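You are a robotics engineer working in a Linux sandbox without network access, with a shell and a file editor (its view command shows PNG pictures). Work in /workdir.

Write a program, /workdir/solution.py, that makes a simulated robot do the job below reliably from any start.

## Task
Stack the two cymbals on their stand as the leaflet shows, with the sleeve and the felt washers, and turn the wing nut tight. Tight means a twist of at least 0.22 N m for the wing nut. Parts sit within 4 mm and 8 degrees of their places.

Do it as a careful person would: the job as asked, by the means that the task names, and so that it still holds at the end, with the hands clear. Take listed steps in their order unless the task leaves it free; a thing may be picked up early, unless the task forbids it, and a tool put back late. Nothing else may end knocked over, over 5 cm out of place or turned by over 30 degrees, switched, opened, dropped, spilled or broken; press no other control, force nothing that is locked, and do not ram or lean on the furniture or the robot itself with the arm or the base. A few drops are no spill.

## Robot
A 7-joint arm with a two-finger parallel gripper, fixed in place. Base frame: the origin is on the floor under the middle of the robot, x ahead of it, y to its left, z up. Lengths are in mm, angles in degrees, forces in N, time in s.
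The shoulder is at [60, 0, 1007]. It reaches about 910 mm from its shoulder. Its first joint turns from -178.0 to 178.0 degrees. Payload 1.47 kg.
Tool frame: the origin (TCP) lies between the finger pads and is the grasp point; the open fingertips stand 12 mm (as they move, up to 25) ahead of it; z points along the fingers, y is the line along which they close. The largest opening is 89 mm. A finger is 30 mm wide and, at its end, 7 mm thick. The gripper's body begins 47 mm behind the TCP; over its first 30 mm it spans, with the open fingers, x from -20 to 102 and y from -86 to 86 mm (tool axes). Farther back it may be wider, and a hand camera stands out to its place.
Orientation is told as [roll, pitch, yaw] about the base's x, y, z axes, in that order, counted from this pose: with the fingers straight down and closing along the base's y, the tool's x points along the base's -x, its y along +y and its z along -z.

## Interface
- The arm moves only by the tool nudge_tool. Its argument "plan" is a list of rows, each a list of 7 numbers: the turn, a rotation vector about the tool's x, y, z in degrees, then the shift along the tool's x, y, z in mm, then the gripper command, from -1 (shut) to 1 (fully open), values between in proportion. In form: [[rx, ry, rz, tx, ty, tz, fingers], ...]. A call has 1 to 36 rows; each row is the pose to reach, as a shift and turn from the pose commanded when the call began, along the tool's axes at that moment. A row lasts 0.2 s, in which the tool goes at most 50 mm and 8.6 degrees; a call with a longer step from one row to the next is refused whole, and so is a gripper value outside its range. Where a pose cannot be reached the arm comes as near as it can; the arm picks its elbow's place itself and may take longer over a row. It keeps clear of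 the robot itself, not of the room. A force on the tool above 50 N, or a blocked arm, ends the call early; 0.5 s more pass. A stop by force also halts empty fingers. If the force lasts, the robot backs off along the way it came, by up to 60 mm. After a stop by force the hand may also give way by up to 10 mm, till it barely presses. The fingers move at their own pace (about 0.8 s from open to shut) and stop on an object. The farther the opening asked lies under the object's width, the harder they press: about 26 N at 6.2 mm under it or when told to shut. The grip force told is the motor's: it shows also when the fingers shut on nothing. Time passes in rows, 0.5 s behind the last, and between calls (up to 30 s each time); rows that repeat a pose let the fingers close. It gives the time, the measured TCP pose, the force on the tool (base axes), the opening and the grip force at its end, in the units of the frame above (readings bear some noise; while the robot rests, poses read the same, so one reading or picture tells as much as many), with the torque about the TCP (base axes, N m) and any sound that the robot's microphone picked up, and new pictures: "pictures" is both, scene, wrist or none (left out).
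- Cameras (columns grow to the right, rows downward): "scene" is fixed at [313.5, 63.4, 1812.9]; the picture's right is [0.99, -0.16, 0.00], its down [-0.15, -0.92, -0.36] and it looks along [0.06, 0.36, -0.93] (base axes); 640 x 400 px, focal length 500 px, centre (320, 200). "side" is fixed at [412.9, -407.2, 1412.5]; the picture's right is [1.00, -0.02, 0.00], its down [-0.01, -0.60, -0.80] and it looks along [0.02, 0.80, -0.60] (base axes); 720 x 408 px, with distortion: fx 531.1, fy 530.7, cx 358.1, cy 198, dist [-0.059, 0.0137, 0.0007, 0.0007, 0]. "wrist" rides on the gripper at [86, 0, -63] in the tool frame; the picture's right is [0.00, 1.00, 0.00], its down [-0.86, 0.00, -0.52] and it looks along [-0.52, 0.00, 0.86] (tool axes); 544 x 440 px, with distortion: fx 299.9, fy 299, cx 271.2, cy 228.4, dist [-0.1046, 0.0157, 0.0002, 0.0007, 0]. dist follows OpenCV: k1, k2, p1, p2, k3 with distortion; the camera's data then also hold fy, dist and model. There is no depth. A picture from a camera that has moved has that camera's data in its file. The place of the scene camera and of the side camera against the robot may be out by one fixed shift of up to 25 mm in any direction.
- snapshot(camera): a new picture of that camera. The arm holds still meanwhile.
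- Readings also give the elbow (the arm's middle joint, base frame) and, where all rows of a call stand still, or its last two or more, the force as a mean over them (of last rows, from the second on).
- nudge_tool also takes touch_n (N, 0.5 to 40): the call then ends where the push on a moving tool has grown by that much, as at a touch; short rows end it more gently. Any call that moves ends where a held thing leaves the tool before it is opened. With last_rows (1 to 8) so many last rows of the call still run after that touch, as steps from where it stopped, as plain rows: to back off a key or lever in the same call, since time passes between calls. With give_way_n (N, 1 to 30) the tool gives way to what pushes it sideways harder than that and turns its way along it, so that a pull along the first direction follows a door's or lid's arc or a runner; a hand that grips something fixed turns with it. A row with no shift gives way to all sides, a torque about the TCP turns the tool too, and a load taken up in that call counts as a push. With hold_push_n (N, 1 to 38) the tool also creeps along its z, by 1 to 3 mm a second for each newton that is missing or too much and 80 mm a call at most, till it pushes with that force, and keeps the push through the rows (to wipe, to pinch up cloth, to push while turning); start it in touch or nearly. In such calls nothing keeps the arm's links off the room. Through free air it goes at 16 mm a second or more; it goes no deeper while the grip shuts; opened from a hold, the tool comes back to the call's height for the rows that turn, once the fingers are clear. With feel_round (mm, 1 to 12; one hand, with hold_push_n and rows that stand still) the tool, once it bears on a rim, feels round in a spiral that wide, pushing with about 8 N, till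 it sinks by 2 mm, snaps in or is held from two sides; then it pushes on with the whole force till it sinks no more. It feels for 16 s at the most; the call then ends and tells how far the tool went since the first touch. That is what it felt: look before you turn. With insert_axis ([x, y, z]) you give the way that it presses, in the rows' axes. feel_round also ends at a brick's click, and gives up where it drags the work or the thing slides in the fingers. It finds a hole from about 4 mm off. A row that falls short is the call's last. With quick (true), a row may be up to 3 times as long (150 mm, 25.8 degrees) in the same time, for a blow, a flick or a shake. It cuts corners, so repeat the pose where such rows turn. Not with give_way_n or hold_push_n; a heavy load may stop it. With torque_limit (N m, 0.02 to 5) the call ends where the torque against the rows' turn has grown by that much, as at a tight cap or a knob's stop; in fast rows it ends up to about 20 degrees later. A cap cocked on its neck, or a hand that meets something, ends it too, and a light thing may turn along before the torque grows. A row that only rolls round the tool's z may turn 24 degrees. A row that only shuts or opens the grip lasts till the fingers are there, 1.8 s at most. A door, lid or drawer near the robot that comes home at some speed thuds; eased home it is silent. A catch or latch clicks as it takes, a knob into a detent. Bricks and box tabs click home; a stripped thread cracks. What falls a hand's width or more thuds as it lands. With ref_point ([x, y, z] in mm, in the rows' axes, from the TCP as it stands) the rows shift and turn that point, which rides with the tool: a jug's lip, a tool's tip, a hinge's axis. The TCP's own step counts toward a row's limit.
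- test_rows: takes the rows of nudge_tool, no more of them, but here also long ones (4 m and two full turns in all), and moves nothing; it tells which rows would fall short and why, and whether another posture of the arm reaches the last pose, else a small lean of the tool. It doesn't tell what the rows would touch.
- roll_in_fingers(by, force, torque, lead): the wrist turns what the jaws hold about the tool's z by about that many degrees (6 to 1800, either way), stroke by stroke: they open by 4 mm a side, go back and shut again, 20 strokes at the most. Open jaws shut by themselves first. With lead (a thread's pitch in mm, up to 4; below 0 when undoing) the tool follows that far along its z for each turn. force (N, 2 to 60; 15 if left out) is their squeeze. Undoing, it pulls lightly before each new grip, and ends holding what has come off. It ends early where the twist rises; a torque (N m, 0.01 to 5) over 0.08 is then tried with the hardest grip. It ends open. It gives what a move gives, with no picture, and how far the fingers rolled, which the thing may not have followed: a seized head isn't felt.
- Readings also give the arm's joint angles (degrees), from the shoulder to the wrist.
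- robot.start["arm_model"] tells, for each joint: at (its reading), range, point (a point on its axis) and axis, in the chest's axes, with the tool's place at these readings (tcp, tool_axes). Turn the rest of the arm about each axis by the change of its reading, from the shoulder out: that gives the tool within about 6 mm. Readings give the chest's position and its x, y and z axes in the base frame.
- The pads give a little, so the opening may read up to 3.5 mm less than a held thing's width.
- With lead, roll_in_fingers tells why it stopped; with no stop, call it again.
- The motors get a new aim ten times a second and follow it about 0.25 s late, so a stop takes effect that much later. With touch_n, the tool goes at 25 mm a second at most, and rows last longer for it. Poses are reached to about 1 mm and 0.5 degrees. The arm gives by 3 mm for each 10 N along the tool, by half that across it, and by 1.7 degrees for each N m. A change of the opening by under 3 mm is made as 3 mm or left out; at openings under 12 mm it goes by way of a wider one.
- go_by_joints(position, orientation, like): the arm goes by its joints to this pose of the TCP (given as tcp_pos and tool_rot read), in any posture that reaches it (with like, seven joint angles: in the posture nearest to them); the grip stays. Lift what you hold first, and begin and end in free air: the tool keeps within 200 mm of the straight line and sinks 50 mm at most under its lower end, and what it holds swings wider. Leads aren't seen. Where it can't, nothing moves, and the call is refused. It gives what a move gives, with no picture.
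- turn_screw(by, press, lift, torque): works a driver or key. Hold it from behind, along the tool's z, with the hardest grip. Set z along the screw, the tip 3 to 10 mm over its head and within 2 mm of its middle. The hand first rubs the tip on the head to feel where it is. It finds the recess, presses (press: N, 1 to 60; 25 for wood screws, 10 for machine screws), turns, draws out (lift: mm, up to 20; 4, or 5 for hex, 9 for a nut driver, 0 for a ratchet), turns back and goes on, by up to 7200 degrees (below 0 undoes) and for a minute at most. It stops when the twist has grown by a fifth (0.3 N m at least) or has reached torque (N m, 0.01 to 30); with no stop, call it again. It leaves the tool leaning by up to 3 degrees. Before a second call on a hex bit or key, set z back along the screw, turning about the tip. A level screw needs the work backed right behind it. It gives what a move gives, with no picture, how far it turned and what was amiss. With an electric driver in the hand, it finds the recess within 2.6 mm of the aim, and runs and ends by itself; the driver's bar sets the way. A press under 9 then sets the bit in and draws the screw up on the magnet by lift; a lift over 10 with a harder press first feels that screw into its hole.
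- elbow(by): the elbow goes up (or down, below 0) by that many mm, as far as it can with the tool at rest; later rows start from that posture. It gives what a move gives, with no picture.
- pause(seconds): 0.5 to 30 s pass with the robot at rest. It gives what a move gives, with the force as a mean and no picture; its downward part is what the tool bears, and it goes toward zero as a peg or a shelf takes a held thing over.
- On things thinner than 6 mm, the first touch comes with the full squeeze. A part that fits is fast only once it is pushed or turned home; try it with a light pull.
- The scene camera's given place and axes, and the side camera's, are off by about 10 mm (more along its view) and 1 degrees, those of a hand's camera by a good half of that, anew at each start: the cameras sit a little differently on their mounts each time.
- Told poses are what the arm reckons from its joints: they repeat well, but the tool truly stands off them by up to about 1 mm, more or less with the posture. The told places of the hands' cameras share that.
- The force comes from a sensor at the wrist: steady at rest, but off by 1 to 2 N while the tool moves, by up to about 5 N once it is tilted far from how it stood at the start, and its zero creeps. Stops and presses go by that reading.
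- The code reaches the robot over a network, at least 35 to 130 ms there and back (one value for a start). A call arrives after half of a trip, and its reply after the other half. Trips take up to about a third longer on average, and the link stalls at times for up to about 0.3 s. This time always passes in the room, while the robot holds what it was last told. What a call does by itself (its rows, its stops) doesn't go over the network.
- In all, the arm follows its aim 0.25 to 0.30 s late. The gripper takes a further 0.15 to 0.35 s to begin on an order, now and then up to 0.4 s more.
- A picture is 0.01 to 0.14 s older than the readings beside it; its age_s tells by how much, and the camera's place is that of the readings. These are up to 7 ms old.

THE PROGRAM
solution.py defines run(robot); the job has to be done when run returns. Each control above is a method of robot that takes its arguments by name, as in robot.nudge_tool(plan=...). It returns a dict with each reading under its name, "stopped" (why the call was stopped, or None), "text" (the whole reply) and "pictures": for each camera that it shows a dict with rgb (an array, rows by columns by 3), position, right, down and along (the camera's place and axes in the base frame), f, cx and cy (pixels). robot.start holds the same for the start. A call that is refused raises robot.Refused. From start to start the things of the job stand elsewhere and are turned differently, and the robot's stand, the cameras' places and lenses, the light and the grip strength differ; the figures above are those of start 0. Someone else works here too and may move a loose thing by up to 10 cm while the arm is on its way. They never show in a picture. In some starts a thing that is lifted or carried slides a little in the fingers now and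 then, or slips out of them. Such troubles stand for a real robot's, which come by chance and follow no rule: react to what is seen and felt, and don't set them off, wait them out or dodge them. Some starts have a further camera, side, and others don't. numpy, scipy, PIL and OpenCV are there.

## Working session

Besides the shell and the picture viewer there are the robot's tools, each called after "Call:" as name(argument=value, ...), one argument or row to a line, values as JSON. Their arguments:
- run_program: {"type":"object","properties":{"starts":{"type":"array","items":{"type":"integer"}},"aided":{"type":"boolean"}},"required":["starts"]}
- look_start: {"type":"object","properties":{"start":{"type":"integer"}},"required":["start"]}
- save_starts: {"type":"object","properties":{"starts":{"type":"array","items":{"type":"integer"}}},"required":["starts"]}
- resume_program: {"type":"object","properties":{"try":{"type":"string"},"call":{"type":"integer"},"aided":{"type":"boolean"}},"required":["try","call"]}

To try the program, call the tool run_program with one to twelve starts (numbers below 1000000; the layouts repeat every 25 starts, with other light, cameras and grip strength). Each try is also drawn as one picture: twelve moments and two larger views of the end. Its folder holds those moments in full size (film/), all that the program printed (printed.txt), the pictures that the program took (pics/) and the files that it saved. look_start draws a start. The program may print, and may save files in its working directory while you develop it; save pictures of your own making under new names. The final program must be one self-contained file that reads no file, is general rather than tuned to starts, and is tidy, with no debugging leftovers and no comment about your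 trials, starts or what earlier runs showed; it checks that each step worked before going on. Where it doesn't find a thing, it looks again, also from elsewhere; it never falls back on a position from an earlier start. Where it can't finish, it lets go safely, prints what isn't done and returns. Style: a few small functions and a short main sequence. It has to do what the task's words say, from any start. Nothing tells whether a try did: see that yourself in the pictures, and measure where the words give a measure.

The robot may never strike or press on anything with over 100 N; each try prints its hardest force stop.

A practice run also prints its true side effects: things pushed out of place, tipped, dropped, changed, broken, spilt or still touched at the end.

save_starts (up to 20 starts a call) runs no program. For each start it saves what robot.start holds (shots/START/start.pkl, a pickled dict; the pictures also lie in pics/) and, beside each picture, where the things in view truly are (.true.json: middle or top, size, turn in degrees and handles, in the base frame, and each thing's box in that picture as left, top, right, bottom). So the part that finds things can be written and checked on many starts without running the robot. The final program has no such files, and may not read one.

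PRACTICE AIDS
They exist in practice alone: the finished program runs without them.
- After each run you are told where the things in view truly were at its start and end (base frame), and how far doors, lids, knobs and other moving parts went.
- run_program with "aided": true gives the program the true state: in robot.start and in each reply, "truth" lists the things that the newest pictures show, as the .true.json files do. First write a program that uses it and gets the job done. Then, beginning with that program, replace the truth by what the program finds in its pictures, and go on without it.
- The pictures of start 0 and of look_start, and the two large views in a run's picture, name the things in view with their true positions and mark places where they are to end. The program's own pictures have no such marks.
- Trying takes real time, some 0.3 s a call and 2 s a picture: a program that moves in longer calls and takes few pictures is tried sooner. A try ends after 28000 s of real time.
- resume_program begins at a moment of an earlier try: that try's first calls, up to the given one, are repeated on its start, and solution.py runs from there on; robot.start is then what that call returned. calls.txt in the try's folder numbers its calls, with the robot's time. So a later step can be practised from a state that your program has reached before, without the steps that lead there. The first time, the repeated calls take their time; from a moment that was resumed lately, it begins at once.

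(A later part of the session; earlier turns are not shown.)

```bash
cd /workdir; ls; ls dev; wc -l src/*.py solution.py; cat dev/mk.sh; cat dev/sum.sh
```

```text
dev
pics
runs
shots
solution.py
src
start0
L.sh
base.py
base2.py
c.sh
collect.py
collect2.py
debug.py
ed.py
explore1.py
explore2.py
leaf.py
leaf2.py
lg.sh
links.pk
m_scene_0.png
m_scene_18.png
m_scene_9.png
m_side_0.png
m_side_18.png
m_side_9.png
meas.py
mk.sh
mont.py
off.py
off2.py
shapes.py
show.py
sol_023.py
src_022
src_037
src_040
starts.txt
sum.sh
t1.py
t10.py
t11.py
t12.py
t13.py
t14.py
t15.py
t16.py
t17.py
t18.py
t19.py
t2.py
t20.py
t21.py
t22.py
t23.py
t24.py
t3.py
t4.py
t5.py
t6.py
t7.py
t8.py
t9.py
tr.py
v.png
v0.png
v1.png
v2.png
vis.py
   154 src/a_geo.py
   117 src/b_parts.py
   182 src/c_vision.py
    85 src/d_arm.py
   182 src/e_job.py
   377 src/f_steps.py
  1174 solution.py
  2271 total
#!/bin/bash
cd /workdir; cat src/[a-z]_*.py > solution.py; [ "$1" = clean ] || cat dev/debug.py >> solution.py
python3 -c "import ast;ast.parse(open('solution.py').read())"
#!/bin/bash
for r in "$@"; do echo -n "#### $r"; awk '{ if ($0 ~ /^  [0-9]/) {n=$1; if ($3!=last) {if (last ~ /tap_past|tighten|set_down|flat/ && (c>2 || last !~ /tap/)) printf "%s:%d@%d ", substr(last,1,3), c, n; c=0; last=$3}; c++; if ($3=="hover_over_rod" && match($0,/hand \[.*\]/)) {h=substr($0,RSTART+5); gsub(/ +/," ",h); printf "%s ", h}} else if ($0 ~ /^SETBACK in put_on/) printf "!!%s@%d ", substr($0,19,70), n; else if ($0 ~ /^follow True/) printf "!!moved@%d ", n; else if ($0 ~ /^recognise/) printf "r%s ", substr($2,2); else if ($0 ~ /^==/ && $0!=p) {p=$0; printf "\n%s: ", $2} }' /workdir/runs/$r/log.txt | sed -e 's/the arm did not arrive (stopped in row [0-9]*: the held thing[a-z ]*/SLIPOUT/g' -e 's/the [a-z ]* was not where it was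 expected/NOTTHERE/g'; echo; done
```

```bash
cd /workdir; cat src/a_geo.py src/b_parts.py src/c_vision.py
```

```text
"""Stacks two cymbals, a sleeve and three felts on their stand and turns the wing nut tight.

Things are found with the wrist camera by fitting edge models to its pictures; the camera's mount is
calibrated on the stand first. Lengths are in mm, angles in degrees, forces in N.
"""
from functools import lru_cache
from itertools import product
from typing import NamedTuple

import cv2
import numpy as np
from scipy import ndimage
from scipy.spatial import ConvexHull
from scipy.spatial.transform import Rotation

norm = np.linalg.norm
UP = np.array([0, 0, 1.])
SHOULDER = np.array([60, 0, 1007.])
FINGERS_DOWN = np.diag([-1., 1, -1])
CAMERA = np.array([86, 0, -63.])        # in the tool frame
OPEN = 88.9


class Setback(Exception):
    """A step did not work; the text says why."""


# Geometry

class Pose(NamedTuple):
    p: np.ndarray
    R: np.ndarray = np.eye(3)

    def __call__(self, points):
        return self.p + points @ self.R.T

    def __matmul__(self, other):
        return Pose(self(other.p), self.R @ other.R)

    def inverse(self):
        return Pose(-self.p @ self.R, self.R.T)

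    def shifted(self, by):
        return Pose(self.p + by, self.R)

    def back(self, by):
        return self.shifted(-by * self.R[:, 2])


def turn(vector):
    return Rotation.from_rotvec(vector, degrees=True).as_matrix()


def vector_of(R):
    return Rotation.from_matrix(R).as_rotvec(degrees=True)


def angle(a, b):
    return np.degrees(np.arctan2(norm(np.cross(a, b)), a @ b))


def aligned(R, axis, own=UP):
    """R, turned the shortest way that brings its direction own onto axis."""
    pivot = np.cross(R @ own, axis)
    return turn(pivot / (norm(pivot) + 1e-12) * angle(R @ own, axis)) @ R


def heading(a):
    return np.array([np.cos(np.radians(a)), np.sin(np.radians(a)), 0])


def apart(a, b):
    return norm((a - b)[..., :2], axis=-1)


def bearing(p):
    return np.degrees(np.arctan2(p[1] - SHOULDER[1], p[0] - SHOULDER[0]))


def polar(a, r, z):
    return np.r_[SHOULDER[:2], z] + r * heading(a)


def spiral(pitch, rings):
    return [k * pitch * heading(a) for k in range(rings + 1) for a in np.linspace(0, 360, max(1, 6 * k), endpoint=False)]


def down(a, yaw=0, lean=0):
    """Fingers down at bearing a: the camera points outward but for yaw, the tips lean outward."""
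    return turn(lean * heading(a - 90)) @ turn(UP * (a + yaw + 180)) @ FINGERS_DOWN


def twist(tool):
    """The tool's turn away from the wrist's middle posture."""
    return vector_of(down(bearing(tool.p)).T @ tool.R)


def stretch(tool):
    """Distance from the shoulder to the wrist; the straight arm gives 649."""
    v = tool.back(247).p - SHOULDER
    along = v @ tool.R[:, 2]
    return np.hypot(np.sqrt(v @ v - along ** 2) - 76, along)


def forearm(tool):
    """Points along the middle of the links round the sixth joint, which stands off the tool's axis."""
    wrist, z = tool.back(247).p, tool.R[:, 2]
    right = np.cross(z, wrist - SHOULDER)
    right /= norm(right)
    joint = wrist - 76 * np.cross(right, z)
    inward = (SHOULDER - joint) / norm(SHOULDER - joint) + .2 * UP
    return joint + np.array([s * right + t * inward for s in (0, 30, 60) for t in (0, 40, 80, 120)])


def drawn_in(tool, reach):
    while stretch(tool) > reach:
        tool = tool.shifted(-2 * heading(bearing(tool.p)))
    return tool


def between(a, b, step, spin):
    """Poses from a to b that go round the shoulder and keep off the last joint's ends."""
    ends = [np.r_[bearing(t.p), apart(t.p, SHOULDER), t.p[2], twist(t)] for t in (a, b)]
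    count, reach = 1, max(635, stretch(a), stretch(b)) + 1
    while True:
        way = [drawn_in(Pose(polar(*q[:3]), down(q[0]) @ turn(q[3:])), reach) for q in np.linspace(*ends, count + 1)]
        excess = max(max(norm(t.p - s.p) / step, norm(vector_of(s.R.T @ t.R)) / spin) for s, t in zip(way, way[1:]))
        if excess <= 1:
            return way[1:]
        count = int(np.ceil(count * excess))


def tip(width):
    """How far the fingertips stand ahead of the TCP."""
    return np.sqrt(55 ** 2 - (width / 2 - 9) ** 2) - 29.7


def finger(width, side):
    outline = (0, 38), (0, 0), (7, 0), (10, 11), (13, 22), (22, 34), (32, 47), (42, 60), (15, 70)
    return np.array([[x, side * (width / 2 + y), tip(width) - z] for x in (-15, -5, 5, 15) for y, z in outline])


def fingers(width):
    return np.vstack([finger(width, 1), finger(width, -1)])


@lru_cache
def hand(width):
    """Points on the fingers, the housing and the camera, in the tool frame."""
    housing = [[44, 57, 0] * heading(a) - UP * z for a in range(0, 360, 15) for z in range(66, 300, 15)]
    camera = list(product(range(-24, 110, 12), range(-30, 31, 12), (-42, -60, -78)))
    return np.vstack([fingers(width), housing, camera])


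# The things of the job

class Shape:
    """A union of convex pieces, kept as face planes and as points along the edges.

    On a polished thing the slight edges show too when seen from the front, as streaks of light.
    """

    def __init__(self, *pieces, polished=False):
        self.pieces, self.corners, self.planes, rows = pieces, np.vstack(pieces), [], []
        for corners in pieces:
            hull = ConvexHull(corners)
            self.planes.append(np.unique(hull.equations.round(3), axis=0))
            for (face, k), other in np.ndenumerate(hull.neighbors):
                n, m = hull.equations[[face, other], :3]
                a, b = corners[np.delete(hull.simplices[face], k)]
                if face < other and n @ m < .9999:
                    count = int(norm(b - a) / 3 + .9)
                    rows += [(a + (b - a) * (i + .5) / count, (b - a) / norm(b - a), n, m) for i in range(count)]
        self.points, self.along, self.left, self.right = np.moveaxis(rows, 1, 0)
        self.least_facing = np.where((self.left * self.right).sum(1) < .7, 0, .65 if polished else 1)

    def edges(self, eye):
        """The outline and the sharp edges that show from eye: points and directions."""
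        sight = eye - self.points
        left, right = (self.left * sight).sum(1), (self.right * sight).sum(1)
        i = np.flatnonzero((left * right < 0) | (left > self.least_facing * norm(sight, axis=1)))
        for planes in self.planes:
            rate = sight[i] @ planes[:, :3].T + 1e-9
            t = -(self.points[i] @ planes[:, :3].T + planes[:, 3]) / rate
            i = i[np.where(rate < 0, t, 0).max(1) + .002 > np.where(rate > 0, t, 1).min(1)]
        return self.points[i], self.along[i]


def lathe(*profile):
    angles = np.linspace(0, 360, int(20 + .6 * profile[0][0]), endpoint=False)
    return np.array([r * heading(a) + UP * z for r, z in profile for a in angles])


def drum(r, low, high):
    return lathe((r, low), (r, high))


def circle(r, z):
    return drum(r, z - .02, z + .02)


def wing(side):
    outline = (7.2, 12.6), (18.5, 22.4), (22.2, 22.4), (24.2, 16.4), (17, 5.8), (9.5, 3.2)
    return np.array([[side * x, y, z] for x, z in outline for y in (-2, 2)])


def cymbal(r, drop):
    return Shape(lathe((r, -drop), (35, -9)), lathe((35, -9), (23, .5), (12, 2)))


class Grip(NamedTuple):
    centre: float       # height on the part's axis at which the pads close
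    bite: float         # how far the fingertips reach past where the pads first bear
    width: float
    squeeze: float      # the opening asked
    turns: tuple        # ways to turn the closing line: about the part's axis, then towards it
    pitches: range = range(-170, 171, 10)       # ways to turn the hand about the closing line
    short: float = 0    # how far short of the axis the pads first bear


class Part(NamedTuple):
    """The origin of a part is the lower mouth of its hole."""
    name: str
    shape: Shape
    colour: str
    seat: float         # height of the origin over the stand's foot, once the part is on
    lies: tuple         # ways to lie: tilt, number of headings, spins about its axis
    grips: tuple = ()
    rim: tuple = ()     # of a cymbal: radius, and depth below the origin
    soft: bool = False
    lean: float = 0     # its tilt as it goes on, which keeps the lower finger clear


BOARD, POST_TOP, SLEEVE_TOP, ROD_TOP, NUT_HOME = 9, 69, 149, 167, 153.5
TIGHT = .38     # N m, with a good margin over the 0.22 that are asked
FOOT = Shape(drum(81.5, 0, 9))
STAND = Shape(*FOOT.pieces, circle(13.1, 105), lathe((3.8, 137), (3.8, 166.2), (3.2, ROD_TOP)))
POST = Shape(drum(16, -60, 0), drum(5, 0, 10))
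ALL_ROUND, HALF_TURN = tuple((yaw, 0) for yaw in range(0, 360, 15)), range(0, 180, 15)
FLAT = 0, 1, (0,)
FELT = dict(shape=Shape(drum(19, .8, 11.5), circle(7.3, 11.5)), lies=(FLAT, (22, 6, (0,)), (90, 12, (0,))),
            grips=(Grip(7, 5, 38, 29, ALL_ROUND),), soft=True)
SLEEVE = Part('sleeve', Shape(drum(19, .8, 9.2), lathe((5.5, 9), (5.5, 42), (4.8, 44.6))), 'black', 105,
              (FLAT, (22, 8, (0,)), (90, 18, (0,)), (111, 18, (0,))), (Grip(28, 11, 11.4, 0, ALL_ROUND),))
BY_HUB = Grip(8, 5.5, 21, 0, ((0, 0), (180, 0)))
BY_WING_TIPS = Grip(16.4, 8, 48.5, 40, ((90, 0), (270, 0)))
BY_HUB_FACES = Grip(6.5, 6, 12.2, 0, tuple(product((0, 180), (90, -90))), range(1), short=10.3)
NUT = Part('wing nut', Shape(drum(10.3, .4, 12.6), circle(4.2, .4), circle(4.2, 12.6), wing(1), wing(-1), polished=True),
           'steel', 162.5,
           ((0, 1, HALF_TURN), (28, 6, HALF_TURN), (90, 24, (-20, 0, 20)), (110, 24, (0,)), (129, 24, (0,)), (180, 1, HALF_TURN)),
           (BY_HUB, BY_WING_TIPS, BY_HUB_FACES))
STACK = (SLEEVE,
         Part('red felt', colour='red', seat=115, **FELT),
         Part('large cymbal', cymbal(100, 18.7), 'brass', 127, (FLAT,), rim=(100, 20), lean=4),
         Part('first black felt', colour='black', seat=129, **FELT),
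         Part('small cymbal', cymbal(75, 15), 'brass', 141, (FLAT,), rim=(75, 17), lean=10),
         Part('second black felt', colour='black', seat=143, **FELT),
         NUT)


def resting(part, table):
    """The poses in which a part may lie, but for its place on the table."""
    poses = [Pose(UP * (table + POST_TOP))] if part.rim else []
    for tilt, headings, spins in part.lies:
        for yaw, spin in product(range(0, 360, 360 // headings), spins):
            R = turn(UP * yaw) @ turn([tilt, 0, 0]) @ turn(UP * spin)
            floor = table - (part.shape.corners @ R[2]).min()
            poses += [Pose(UP * (floor + lift), R) for lift in ([0] if 0 < tilt < 60 else [0, BOARD])]
    return poses


# Seeing

FAINT = .015 ** 2       # energy of an edge that counts half
CELL = 3
GRID = np.moveaxis(np.mgrid[-250:1100:CELL, -450:950:CELL, 0:1], 0, -1)[:, :, 0].astype(float)


def sample(image, uv):
    out = cv2.remap(image, uv.astype('f4').reshape(len(uv), -1, 2), None, cv2.INTER_LINEAR)
    return out.reshape(uv.shape[:-1] + image.shape[2:])


def across(field, uv, normals):
    """The part of an edge field that runs across the normals."""
    x, y = np.moveaxis(normals, -1, 0)
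    edge = sample(field, uv)
    return edge[..., 0] * (x * x - y * y) + edge[..., 1] * 2 * x * y


class View:
    """A wrist picture as an edge field. All views share mount, the correction to the camera's told pose."""

    def __init__(self, picture, mount, in_the_way):
        self.picture, self.mount, self.blurred = picture, mount, {}
        self.rgb = cv2.GaussianBlur(picture['rgb'].astype('f4'), (0, 0), .8)
        root = np.sqrt(self.rgb / np.median(self.rgb))
        gx, gy = cv2.Sobel(root, -1, 1, 0) / 8, cv2.Sobel(root, -1, 0, 1) / 8
        self.free = np.zeros(root.shape[:2], 'u1')
        self.free[3:-30, 3:-3] = 1
        for corners in in_the_way:
            hull = cv2.convexHull(self.pixels(corners).clip(-9999, 9999).astype('i4'))
            cv2.polylines(cv2.fillConvexPoly(self.free, hull, 0), [hull], True, 0, 10)
        self.edge = np.dstack([(gx * gx - gy * gy).mean(2), (2 * gx * gy).mean(2)]) * self.free[..., None]
        self.even = self.edge / (norm(self.edge, axis=2, keepdims=True) + FAINT)

    def camera(self, change=0):
        told = Pose(np.array(self.picture['position']), np.array([self.picture[k] for k in ('right', 'down', 'along')]).T)
        mount = self.mount + change
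        return told @ Pose(mount[3:], turn(mount[:3]))

    def pixels(self, points, change=0):
        q, lens = self.camera(change).inverse()(points), self.picture
        x, y = np.moveaxis(q[..., :2] / np.maximum(q[..., 2:], 1), -1, 0)
        k1, k2, p1, p2, k3 = lens['dist']
        r = np.minimum(x * x + y * y, 2)
        k = 1 + r * (k1 + r * (k2 + r * k3)) + 2 * (p1 * y + p2 * x)
        return np.stack([(x * k + p2 * r) * lens['f'] + lens['cx'], (y * k + p1 * r) * lens['fy'] + lens['cy']], -1)

    def shows(self, points):
        return sample(self.free, self.pixels(points)) > 0

    def outline(self, shape, pose):
        """The visible edge points of a shape: in space, in the picture, and their normals there."""
        points, along = shape.edges(pose.inverse()(self.camera().p))
        uv, ahead = self.pixels(pose(np.array([points, points + along])))
        normals = (ahead - uv) @ [[0, 1], [-1, 0]]
        keep = sample(self.free, uv) > 0
        return pose(points[keep]), uv[keep], normals[keep] / (norm(normals[keep], axis=1, keepdims=True) + 1e-9)

    def support(self, uv, normals, blur):
        if blur not in self.blurred:
            self.blurred[blur] = cv2.GaussianBlur(self.even, (0, 0), blur)
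        return across(self.blurred[blur], uv, normals).sum(-1) if uv.size else 0

    def offsets(self, uv, normals, span):
        """How far along each normal the best edge lies, and its weight."""
        t = np.arange(-span - 1, span + 1.1, .5)
        e = np.sqrt(np.maximum(across(self.edge, uv[:, None] + t[:, None] * normals[:, None], normals[:, None]), 0))
        t, a, b, c = t[2:-2], e[:, :-4], e[:, 2:-2], e[:, 4:]
        peak = b * (b >= e[:, 1:-3]) * (b >= e[:, 3:-1]) * np.exp(-(t / span) ** 2)
        k = np.arange(len(e)), peak.argmax(1)
        fine = np.clip((c[k] - a[k]) / (4 * b[k] - 2 * a[k] - 2 * c[k] + 1e-9), -.5, .5)
        return t[k[1]] + fine, peak[k] ** 2 / (peak[k] ** 2 + FAINT)


def score(shape, views, pose):
    """The share of a shape's edges that the pictures bear out."""
    outlines = [view.outline(shape, pose)[1:] for view in views]
    return sum(v.support(*o, .6) for v, o in zip(views, outlines)) / (sum(len(o[0]) for o in outlines) + 20)


def fit(shape, views, pose, slack=(30,) * 6, spans=(5, 4, 3, 3, 2, 2, 2, 2), axes=np.eye(3), tune=False):
    """Pulls a pose onto the edges. slack is the likely turn and shift about axes; tune fits the mount too."""
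    stiff = 1 / np.r_[slack, np.repeat([1, 10], 3 * tune)].clip(1e-3) ** 2
    total = np.r_[np.zeros(6), views[0].mount[:6 * tune]]
    for span in spans:
        H, g = np.diag(stiff), -stiff * total
        for view in views:
            points, uv, normals = view.outline(shape, pose)
            if len(points):
                offset, weight = view.offsets(uv, normals, span)
                weight /= 1 + (4 * offset / span) ** 2
                moves = [np.radians(np.cross(a, points - pose.p)) for a in axes.T] + list(axes.T)
                moved = [*view.pixels(np.array([points + .1 * m for m in moves]))]
                moved += [view.pixels(points, .1 * e) for e in np.eye(6 * tune)]
                J = 10 * ((moved - uv) * normals).sum(2)
                H, g = H + J * weight @ J.T, g + J * weight @ offset
        step = np.linalg.solve(H, g)
        total += step
        pose = Pose(pose.p + axes @ step[3:6], turn(axes @ step[:3]) @ pose.R)
        views[0].mount[:6 * tune] += step[6:]
    return pose


def match(shape, views, poses, span, step, tries=3, blur=2, **options):
    """Slides each pose over a level square, fits the likeliest and gives the best with its score."""
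    shifts = np.mgrid[-span:span + .1:step, -span:span + .1:step, 0:1].reshape(3, -1).T
    found = []
    for pose in poses:
        total, count = np.zeros(len(shifts)), 20
        for view in views:
            points, _, normals = view.outline(shape, pose)
            k = len(points) // 60 + 1
            total += k * view.support(view.pixels(points[::k] + shifts[:, None]), normals[::k], blur)
            count += len(points)
        found.append((total.max() / count, pose.shifted(shifts[total.argmax()])))
    fits = [fit(shape, views, pose, **options) for _, pose in sorted(found, key=lambda f: -f[0])[:tries]]
    return max(((score(shape, views, pose), pose) for pose in fits), key=lambda f: f[0])


def colour_fits(part, views, pose):
    ring = pose(lathe((50, -10) if part.rim else (13, 9)))
    seen = np.vstack([sample(v.rgb, v.pixels(ring))[v.shows(ring)] / np.median(v.rgb[..., 1]) for v in views])
    r, g, b = np.median(seen, 0) if len(seen) else (1, 1, 1)
    return dict(red=r > 1.7 * g and g < 1.6 * b, black=r < 1.5 * g and g < .75, brass=r > 1.4 * b, steel=True)[part.colour]


def recognise(part, views, poses, span, step, **options):
    """Like match, but the score also takes in the colour, and that a felt may pass for the sleeve."""
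    sure, pose = match(part.shape, views, poses, span, step, **options)
    if part is SLEEVE:
        sure -= 3 * max(0, score(FELT['shape'], views, fit(FELT['shape'], views, pose)) - sure)
    return sure * colour_fits(part, views, pose), pose


def mosaic(views, z):
    """The plane at height z, blended over the views: colour, edge strength and cornerness."""
    total, weight, plane = 0, 1e-6, GRID + UP * z
    for view in views:
        strength = norm(view.even, axis=2)
        corner = cv2.GaussianBlur(strength, (0, 0), 7) - norm(cv2.GaussianBlur(view.even, (0, 0), 7), axis=2)
        w = view.shows(plane)[..., None] / (1 + (norm(plane - view.camera().p, axis=2, keepdims=True) / 400) ** 6)
        total = total + w * sample(np.dstack([view.rgb, norm(view.edge, axis=2) ** .5, corner]), view.pixels(plane))
        weight = weight + w
    total /= weight
    return total[..., :3], total[..., 3], total[..., 4]


def cells(points):
    return np.rint((points - GRID[0, 0])[:, :2] / CELL).clip(0, np.subtract(GRID.shape[:2], 1)).astype('i4')


def grown(mask, by):
    """A mask of the grid widened by so many mm, or narrowed if below 0."""
    if by < 0:
        return ndimage.distance_transform_edt(mask) * CELL > -by
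    return ndimage.distance_transform_edt(~mask) * CELL <= by


def dark_disc(colour):
    """The place that looks most like the stand's foot: dark within, and light all round."""
    light = np.log(colour[..., 1] + 1).astype('f4')
    light[colour[..., 1] < 1] = np.median(light[light > 1])
    r = CELL * np.hypot(*np.mgrid[-40:41, -40:41])
    inner, outer = (cv2.filter2D(light, -1, (k / k.sum()).astype('f4')) for k in ((r > 40) & (r < 70), (r > 92) & (r < 115)))
    reach = apart(GRID, SHOULDER)
    return GRID.reshape(-1, 3)[np.argmax((outer - inner) * (reach > 390) * (reach < 800))]


def surfaces(colour, edges, stand):
    """Masks of the bare table, of the boards and of the whole table top."""
    ring = np.log(colour[abs(apart(GRID, stand) - 125) < 25] + 1)
    warmth = ring[:, 0] - ring[:, 2]
    tone = np.log(colour + 1) - np.median(ring[warmth < np.median(warmth)], 0)
    plain = (np.ptp(tone, axis=2) < .15) & (abs(tone[..., 1] + .1) < .55) & (edges < .02)
    label = ndimage.label(grown(plain, -5))[0]
    bare = grown(np.isin(label, label[grown(plain, -45)]), 5) & plain
    top = cv2.fillConvexPoly(np.zeros(bare.shape, 'u1'), cv2.convexHull(cv2.findNonZero(bare.astype('u1'))), 1) > 0
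    wood = ndimage.binary_fill_holes(top & (tone[..., 0] - tone[..., 2] > .3))
    return bare, grown(grown(wood, -65), 95) & wood, top
```

```bash
cd /workdir; cat src/d_arm.py src/e_job.py
```

```text
# Moving

class Arm:
    def __init__(self, robot):
        self.robot, self.width, self.mount = robot, OPEN, np.zeros(6)
        self.read(robot.start)

    def read(self, reply):
        self.reply, self.gap = reply, reply['gripper_width']
        R = Rotation.from_euler('xyz', reply['tool_rot'], degrees=True).as_matrix()
        self.pose = Pose(np.array(reply['tcp_pos']), R @ FINGERS_DOWN)

    def move(self, *poses, width=None, step=45, spin=8.3, **options):
        """Goes through the poses, with one opening or one for each; tells whether it arrived."""
        way = []
        widths = np.broadcast_to(self.width if width is None else width, len(poses))
        for a, b, w in zip((self.pose, *poses), poses, widths):
            way += [(pose, min(w, OPEN)) for pose in between(a, b, step, spin)]
        self.width, way = way[-1][1], way + way[-1:]
        for rows in (way[i:i + 36] for i in range(0, len(way), 36)):
            steps = [(self.pose.inverse() @ pose, w) for pose, w in rows]
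            self.read(self.robot.nudge_tool(plan=[[*vector_of(t.R), *t.p, 2 * w / OPEN - 1] for t, w in steps], **options))
            if self.reply['stopped'] or norm(self.pose.p - rows[-1][0].p) > 8:
                return False
        return norm(vector_of(self.pose.R.T @ poses[-1].R)) < 4

    def go(self, *poses, **options):
        if not self.move(*poses, **options):
            raise Setback(f"the arm did not arrive ({self.reply['stopped'] or 'out of reach'})")

    def feel(self, pose, force=3):
        """A slow move that ends at a touch; gives the way left."""
        return 0 if self.move(pose, step=3, touch_n=force) else norm(self.pose.p - pose.p)

    def grip(self, width):
        self.go(self.pose, width=width)

    def holds(self):
        return self.gap > self.width + 1.2

    def overhead(self, tool):
        """The pose over this one in which the hand clears everything, drawn in as far as reach asks."""
        return drawn_in(tool.shifted(UP * max(0, 1010 - tool.p[2])), 620)

    def untwist(self, a):
        """Goes up and over to the arm's middle posture at bearing a."""
        self.go(self.overhead(self.pose))
        home = Pose(polar(a, 480, 1060), down(a))
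        angles = Rotation.from_matrix(home.R @ FINGERS_DOWN).as_euler('xyz', degrees=True)
        self.read(self.robot.go_by_joints(position=home.p.tolist(), orientation=angles.tolist(), like=[a, 0, 0, 90, 0, 90, 0]))

    def travel(self, goal, width=None):
        """Up, across and down to goal; an empty hand straightens the elbow on the way."""
        joints = self.reply['joint angles']
        if not self.holds() and max(abs(joints[2]), abs(joints[4])) > 30:
            self.untwist(bearing(goal.p))
        width = self.width if width is None else width
        self.go(self.overhead(self.pose), self.overhead(goal), goal, width=[self.width, width, width])

    def look(self, in_the_way=()):
        own = [self.pose(finger(self.gap, side)) for side in (-1, 1)]
        return View(self.robot.snapshot(camera='wrist')['pictures']['wrist'], self.mount, [*own, *in_the_way])

    def look_from(self, poses, in_the_way=()):
        views = []
        for pose in poses:
            (self.go if views else self.travel)(pose, width=OPEN)
            views.append(self.look(in_the_way))
        return views


def hover(point, yaw, distance, lean=0, side=0):
    """The tool pointing at a point from above, leaning outward as far as reach asks."""
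    for lean in range(lean, 60, 3):
        tool = Pose(point, turn(side * heading(bearing(point))) @ down(bearing(point), yaw, lean)).back(distance)
        if stretch(tool) < 630:
            return tool
    raise Setback('a thing is out of reach')


def overview(bearings, r):
    """Tool poses from which the camera looks straight down on the table."""
    return [Pose(polar(a, r, 1150), down(a, 0, 31)) @ Pose(-CAMERA) for a in bearings]


# What is where

class Scene:
    """What is known of the table: the stand's foot, the parts on it and those that still lie about."""

    def __init__(self, arm):
        self.arm, self.stand, self.done, self.stack = arm, None, [], STAND
        self.places, self.posts, self.doubts, self.misses, self.surveys = {}, {}, [], [], 0
        self.open = self.likely = self.ground = self.views = self.hold = None

    def find_stand(self):
        """Finds the stand and calibrates the camera on it, until all views agree."""
        self.arm.untwist(70)
        for r in 580, 520:
            views = self.arm.look_from(overview((70, 40, 10), r))
            foot = dark_disc(mosaic(views, 750)[0]) + UP * 740
            top = foot + UP * ROD_TOP
            looks = (0, 90, 30, 0), (45, 70, 10, 25), (70, 50), (140, 50), (0, 50), (-140, 50), (-70, 50), (-45, 70, 10, -25)
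            views = self.arm.look_from([hover(top, *look) for look in looks])
            self.arm.mount[:] = 0
            pose = fit(FOOT, views, Pose(foot), (0, 0, 0, 30, 30, 10), (30, 20, 15, 10, 6, 4, 3), tune=True)
            pose = fit(STAND, views, pose, (0, 0, 0, 30, 30, 10), (4, 3, 2, 2, 2), tune=True)
            singly = [fit(STAND, [view], pose, (0, 0, 0, 30, 30, 0)) for view in views]
            if all(score(FOOT, [view], one) > .55 and apart(one.p, pose.p) < 1.5 for view, one in zip(views, singly)):
                self.stand = pose.p
                return
            self.arm.mount[:] = 0
        raise Setback('the stand was not found')

    def follow_stand(self, views, least):
        """Checks the stand's place in pictures; tells whether it had moved by more than least."""
        for span, step in (4, 2), (120, 3):
            sure, pose = match(self.stack, views, [Pose(self.stand)], span, step, slack=(0, 0, 0, 30, 30, 0))
            if sure > .35:
                moved = apart(pose.p, self.stand) > least
                self.stand = pose.p if moved else self.stand
                return moved

    def map_table(self, colour, edges):
        """How open the table is, where parts are likely to lie, and how high the ground is; clutter counts as a hill."""
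        bare, boards, top = surfaces(colour, edges, self.stand)
        self.open = ndimage.distance_transform_edt(bare) * CELL
        known = grown(bare | boards | (apart(GRID, self.stand) < 100), 45)
        self.likely = np.select([grown(known, -52), grown(known, -30), grown(known, 25) & top], [1, .7, .35])
        unknown = ndimage.distance_transform_edt(top & (self.likely < .5)) * CELL
        self.ground = self.stand[2] + BOARD * ndimage.gaussian_filter(boards * 1., 1) + 1.4 * unknown

    def stacked(self):
        return [self.stand + piece for piece in self.stack.pieces[len(STAND.pieces):]]

    def survey(self):
        """Maps the table and makes a best guess for each part not yet on the stand; wrong guesses widen the search."""
        shift, r = ((0, 580), (8, 660), (-8, 500))[self.surveys % 3]
        self.surveys += 1
        views = self.arm.look_from(overview(np.arange(90, -11, -25) + shift, r), self.stacked())
        colour, edges, corner = mosaic(views, self.stand[2] + BOARD)
        if self.open is None:
            self.map_table(colour, edges)
        corner *= self.likely ** (6 / (3 + len(self.doubts)))
        peaks = (corner == ndimage.maximum_filter(corner, 11)) & (corner > .15) & (apart(GRID, SHOULDER) < 890)
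        spots, self.places = sorted(zip(corner[peaks], GRID[peaks]), key=lambda s: -s[0]), {}
        for part in sorted(STACK[len(self.done):], key=lambda part: not part.rim):
            guess = self.guess_cymbal(part, views) if part.rim else self.guess_small(part, views, spots)
            if guess is not None:
                self.places[part] = guess
                spots = [s for s in spots if apart(s[1], guess.p) > (part.rim[0] - 5 if part.rim else 30)]

    def guess_cymbal(self, part, views):
        tiles = [polar(a, r, 0) for r in (450, 590, 730, 870) for a in np.arange(-20, 110, 8000 / r)]
        poses = [pose.shifted(tile) for tile in tiles for pose in resting(part, self.stand[2])[:2]]
        sure, pose = recognise(part, views, poses, 72, 4, blur=3)
        if sure > .4 and pose.p[2] > self.stand[2] + POST_TOP - 8:
            self.posts[part] = Pose(pose.p)
        return pose if sure > .4 else None

    def guess_small(self, part, views, spots):
        poses, best = resting(part, self.stand[2]), (.04, None)
        spots = [s for s in spots if apart(s[1], self.stand) > 45]
        for corner, spot in spots[:(6 if part is NUT else 12) + len(self.doubts)]:
            near = [view for view in views if view.shows(spot + UP[None] * self.stand[2])[0]] or views
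            sure, pose = recognise(part, near, [pose.shifted(spot) for pose in poses], 18, 3, blur=1.5, spans=(3, 2, 2))
            rank = sure * corner / 2 ** sum(p is part and apart(at, pose.p) < 25 for p, at in self.doubts)
            if rank > best[0] and all(apart(pose.p, other.p) > 30 for other in self.places.values()):
                best = rank, pose
        return best[1]

    def seat(self, part):
        return Pose(self.stand + UP * part.seat)

    def look_at_stand(self):
        return self.arm.look_from([hover(self.stand + UP * 150, *look) for look in ((80, 70, 0, -20), (0, 80), (-80, 70, 0, 20))])

    def look_at(self, part, point):
        """Pictures of a point from three sides; the hand keeps clear of things, and so does the sight where it can."""
        room, shift = Room(self, part), (0, 15, -15)[len(self.doubts) % 3]
        for distance in range(135 if part.rim else 110, 260, 15):
            looks = [hover(point + UP * 10, yaw + shift, distance) for yaw in (70, 0, -70, -130, 130)]
            if all(room.clearance(tool(hand(OPEN))) > 24 for tool in looks):
                break
        looks.sort(key=lambda tool: room.gaps(np.linspace(point, tool(CAMERA), 50)[8:], below=True).min() < 12)
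        return self.arm.look_from(sorted(looks[:3], key=lambda tool: twist(tool)[2]), self.stacked())

    def on_rod(self, part):
        spins = resting(part, 0)[:24:2] if part is NUT else [Pose(UP, turn(12 * v)) for v in spiral(1, 2 * bool(part.rim))]
        return [Pose(self.stand + UP * z, s.R) for z in np.arange(min(part.seat, NUT_HOME), ROD_TOP + 3, 3) for s in spins]

    def on_cymbal(self, part):
        """The poses in which a fallen felt may lie on the cymbal that it belongs on."""
        return [Pose(self.seat(part)(55 * heading(a) - 14 * UP), turn(9 * heading(a + 90))) for a in range(0, 360, 30)
                if part.soft and self.done[-1].rim]

    def locate(self, part):
        """The pose of a part from close pictures, on the stand or where it lies."""
        if part not in self.places:
            self.survey()
        guess, likely = self.places.pop(part, self.seat(part)).p, 1
        if apart(guess, self.stand) < 100 and guess[2] > self.stand[2] + 90:
            self.views, poses = self.look_at_stand(), self.on_rod(part) + self.on_cymbal(part)
        else:
            poses = [pose.shifted(guess * [1, 1, 0]) for pose in resting(part, self.stand[2])]
            self.views, likely = self.look_at(part, guess), max(.7, self.likely[tuple(cells(guess[None])[0])])
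        sure, pose = recognise(part, self.views, poses, 24, 2, tries=12)
        if sure * likely < (.27 if part is NUT else .45):
            self.doubts.append((part, guess))
            raise Setback(f'the {part.name} was not where it was expected')
        if pose.R[2, 2] > np.cos(np.radians(4)):
            pose = fit(part.shape, self.views, Pose(pose.p, aligned(pose.R, UP)), (0, 0, 30, 30, 30, 30), (2, 2, 2))
        over = pose(part.shape.corners)[:, 2].min() - self.stand[2] - np.array([0, BOARD])
        self.places[part] = pose.shifted(-UP * over[abs(over) < 3].sum())
        return self.places[part]

    def seated(self, part, pose):
        low, high = (NUT_HOME - 4, ROD_TOP - 2) if part is NUT else (part.seat - 3.5, part.seat + 3.5)
        return apart(pose.p, self.stand) < 4 and low < pose.p[2] - self.stand[2] < high and angle(pose.R[:, 2], UP) < 7

    def shunned(self, tool):
        """A cost for a grasp that is like those tried before."""
        alike = [miss for miss in self.misses if norm(miss.p - tool.p) < 25 and abs(miss.R[:, 1] @ tool.R[:, 1]) > .9]
        return sum(12 + 12 * (miss.R[:, 2] @ tool.R[:, 2] > .97) for miss in alike)

    def add(self, part):
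        self.done.append(part)
        self.misses, self.doubts = [], []
        self.places.pop(part)
        self.stack = Shape(*self.stack.pieces, *(piece + UP * part.seat for piece in part.shape.pieces))
        self.follow_stand(self.views, 1.8)


class Room:
    """What the hand has to keep clear of: the ground, and upright cylinders round all things but one part."""

    def __init__(self, scene, but):
        things = [(scene.stack, Pose(scene.stand)), *((POST, pose) for pose in scene.posts.values()),
                  *((part.shape, pose) for part, pose in scene.places.items() if part is not but)]
        pieces = [pose(piece) for shape, pose in things for piece in shape.pieces]
        self.ground, self.open = scene.ground, scene.open
        self.low, self.high = (np.array([end(p, 0) for p in pieces]) for end in (np.min, np.max))
        self.middle = (self.low + self.high) / 2
        self.radius = np.array([apart(piece, middle).max() + 4 for piece, middle in zip(pieces, self.middle)])

    def gaps(self, points, below=False):
        """How far points are from the things; the room under them counts only with below."""
        z = points[:, 2:]
        gaps = np.maximum(apart(points[:, None], self.middle) - self.radius, z - self.high[:, 2] - 2)
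        return (np.maximum(gaps, self.low[:, 2] - z - 3) if below else gaps).min(1)

    def free(self, spots):
        """How much open table there is round spots on it."""
        return np.minimum(self.open[tuple(cells(spots).T)], self.gaps(spots))

    def clearance(self, points, below=False):
        return min(2 * self.gaps(points, below).min(), (points[:, 2] - self.ground[tuple(cells(points).T)]).min())

    def trouble(self, tool, width, below=False):
        """A cost for a tool pose: nearness to things, to the ends of the reach and to the wrist's ends."""
        wrist, reach = norm(twist(tool)), stretch(tool)
        if wrist > 150 or reach > 642:
            return np.inf
        gap = min(self.clearance(tool(hand(width)), below), self.gaps(forearm(tool)).min() - 50)
        return 6 * max(0, -gap) + .5 * max(0, reach - 625) + .1 * max(0, 350 - reach) + .03 * wrist
```

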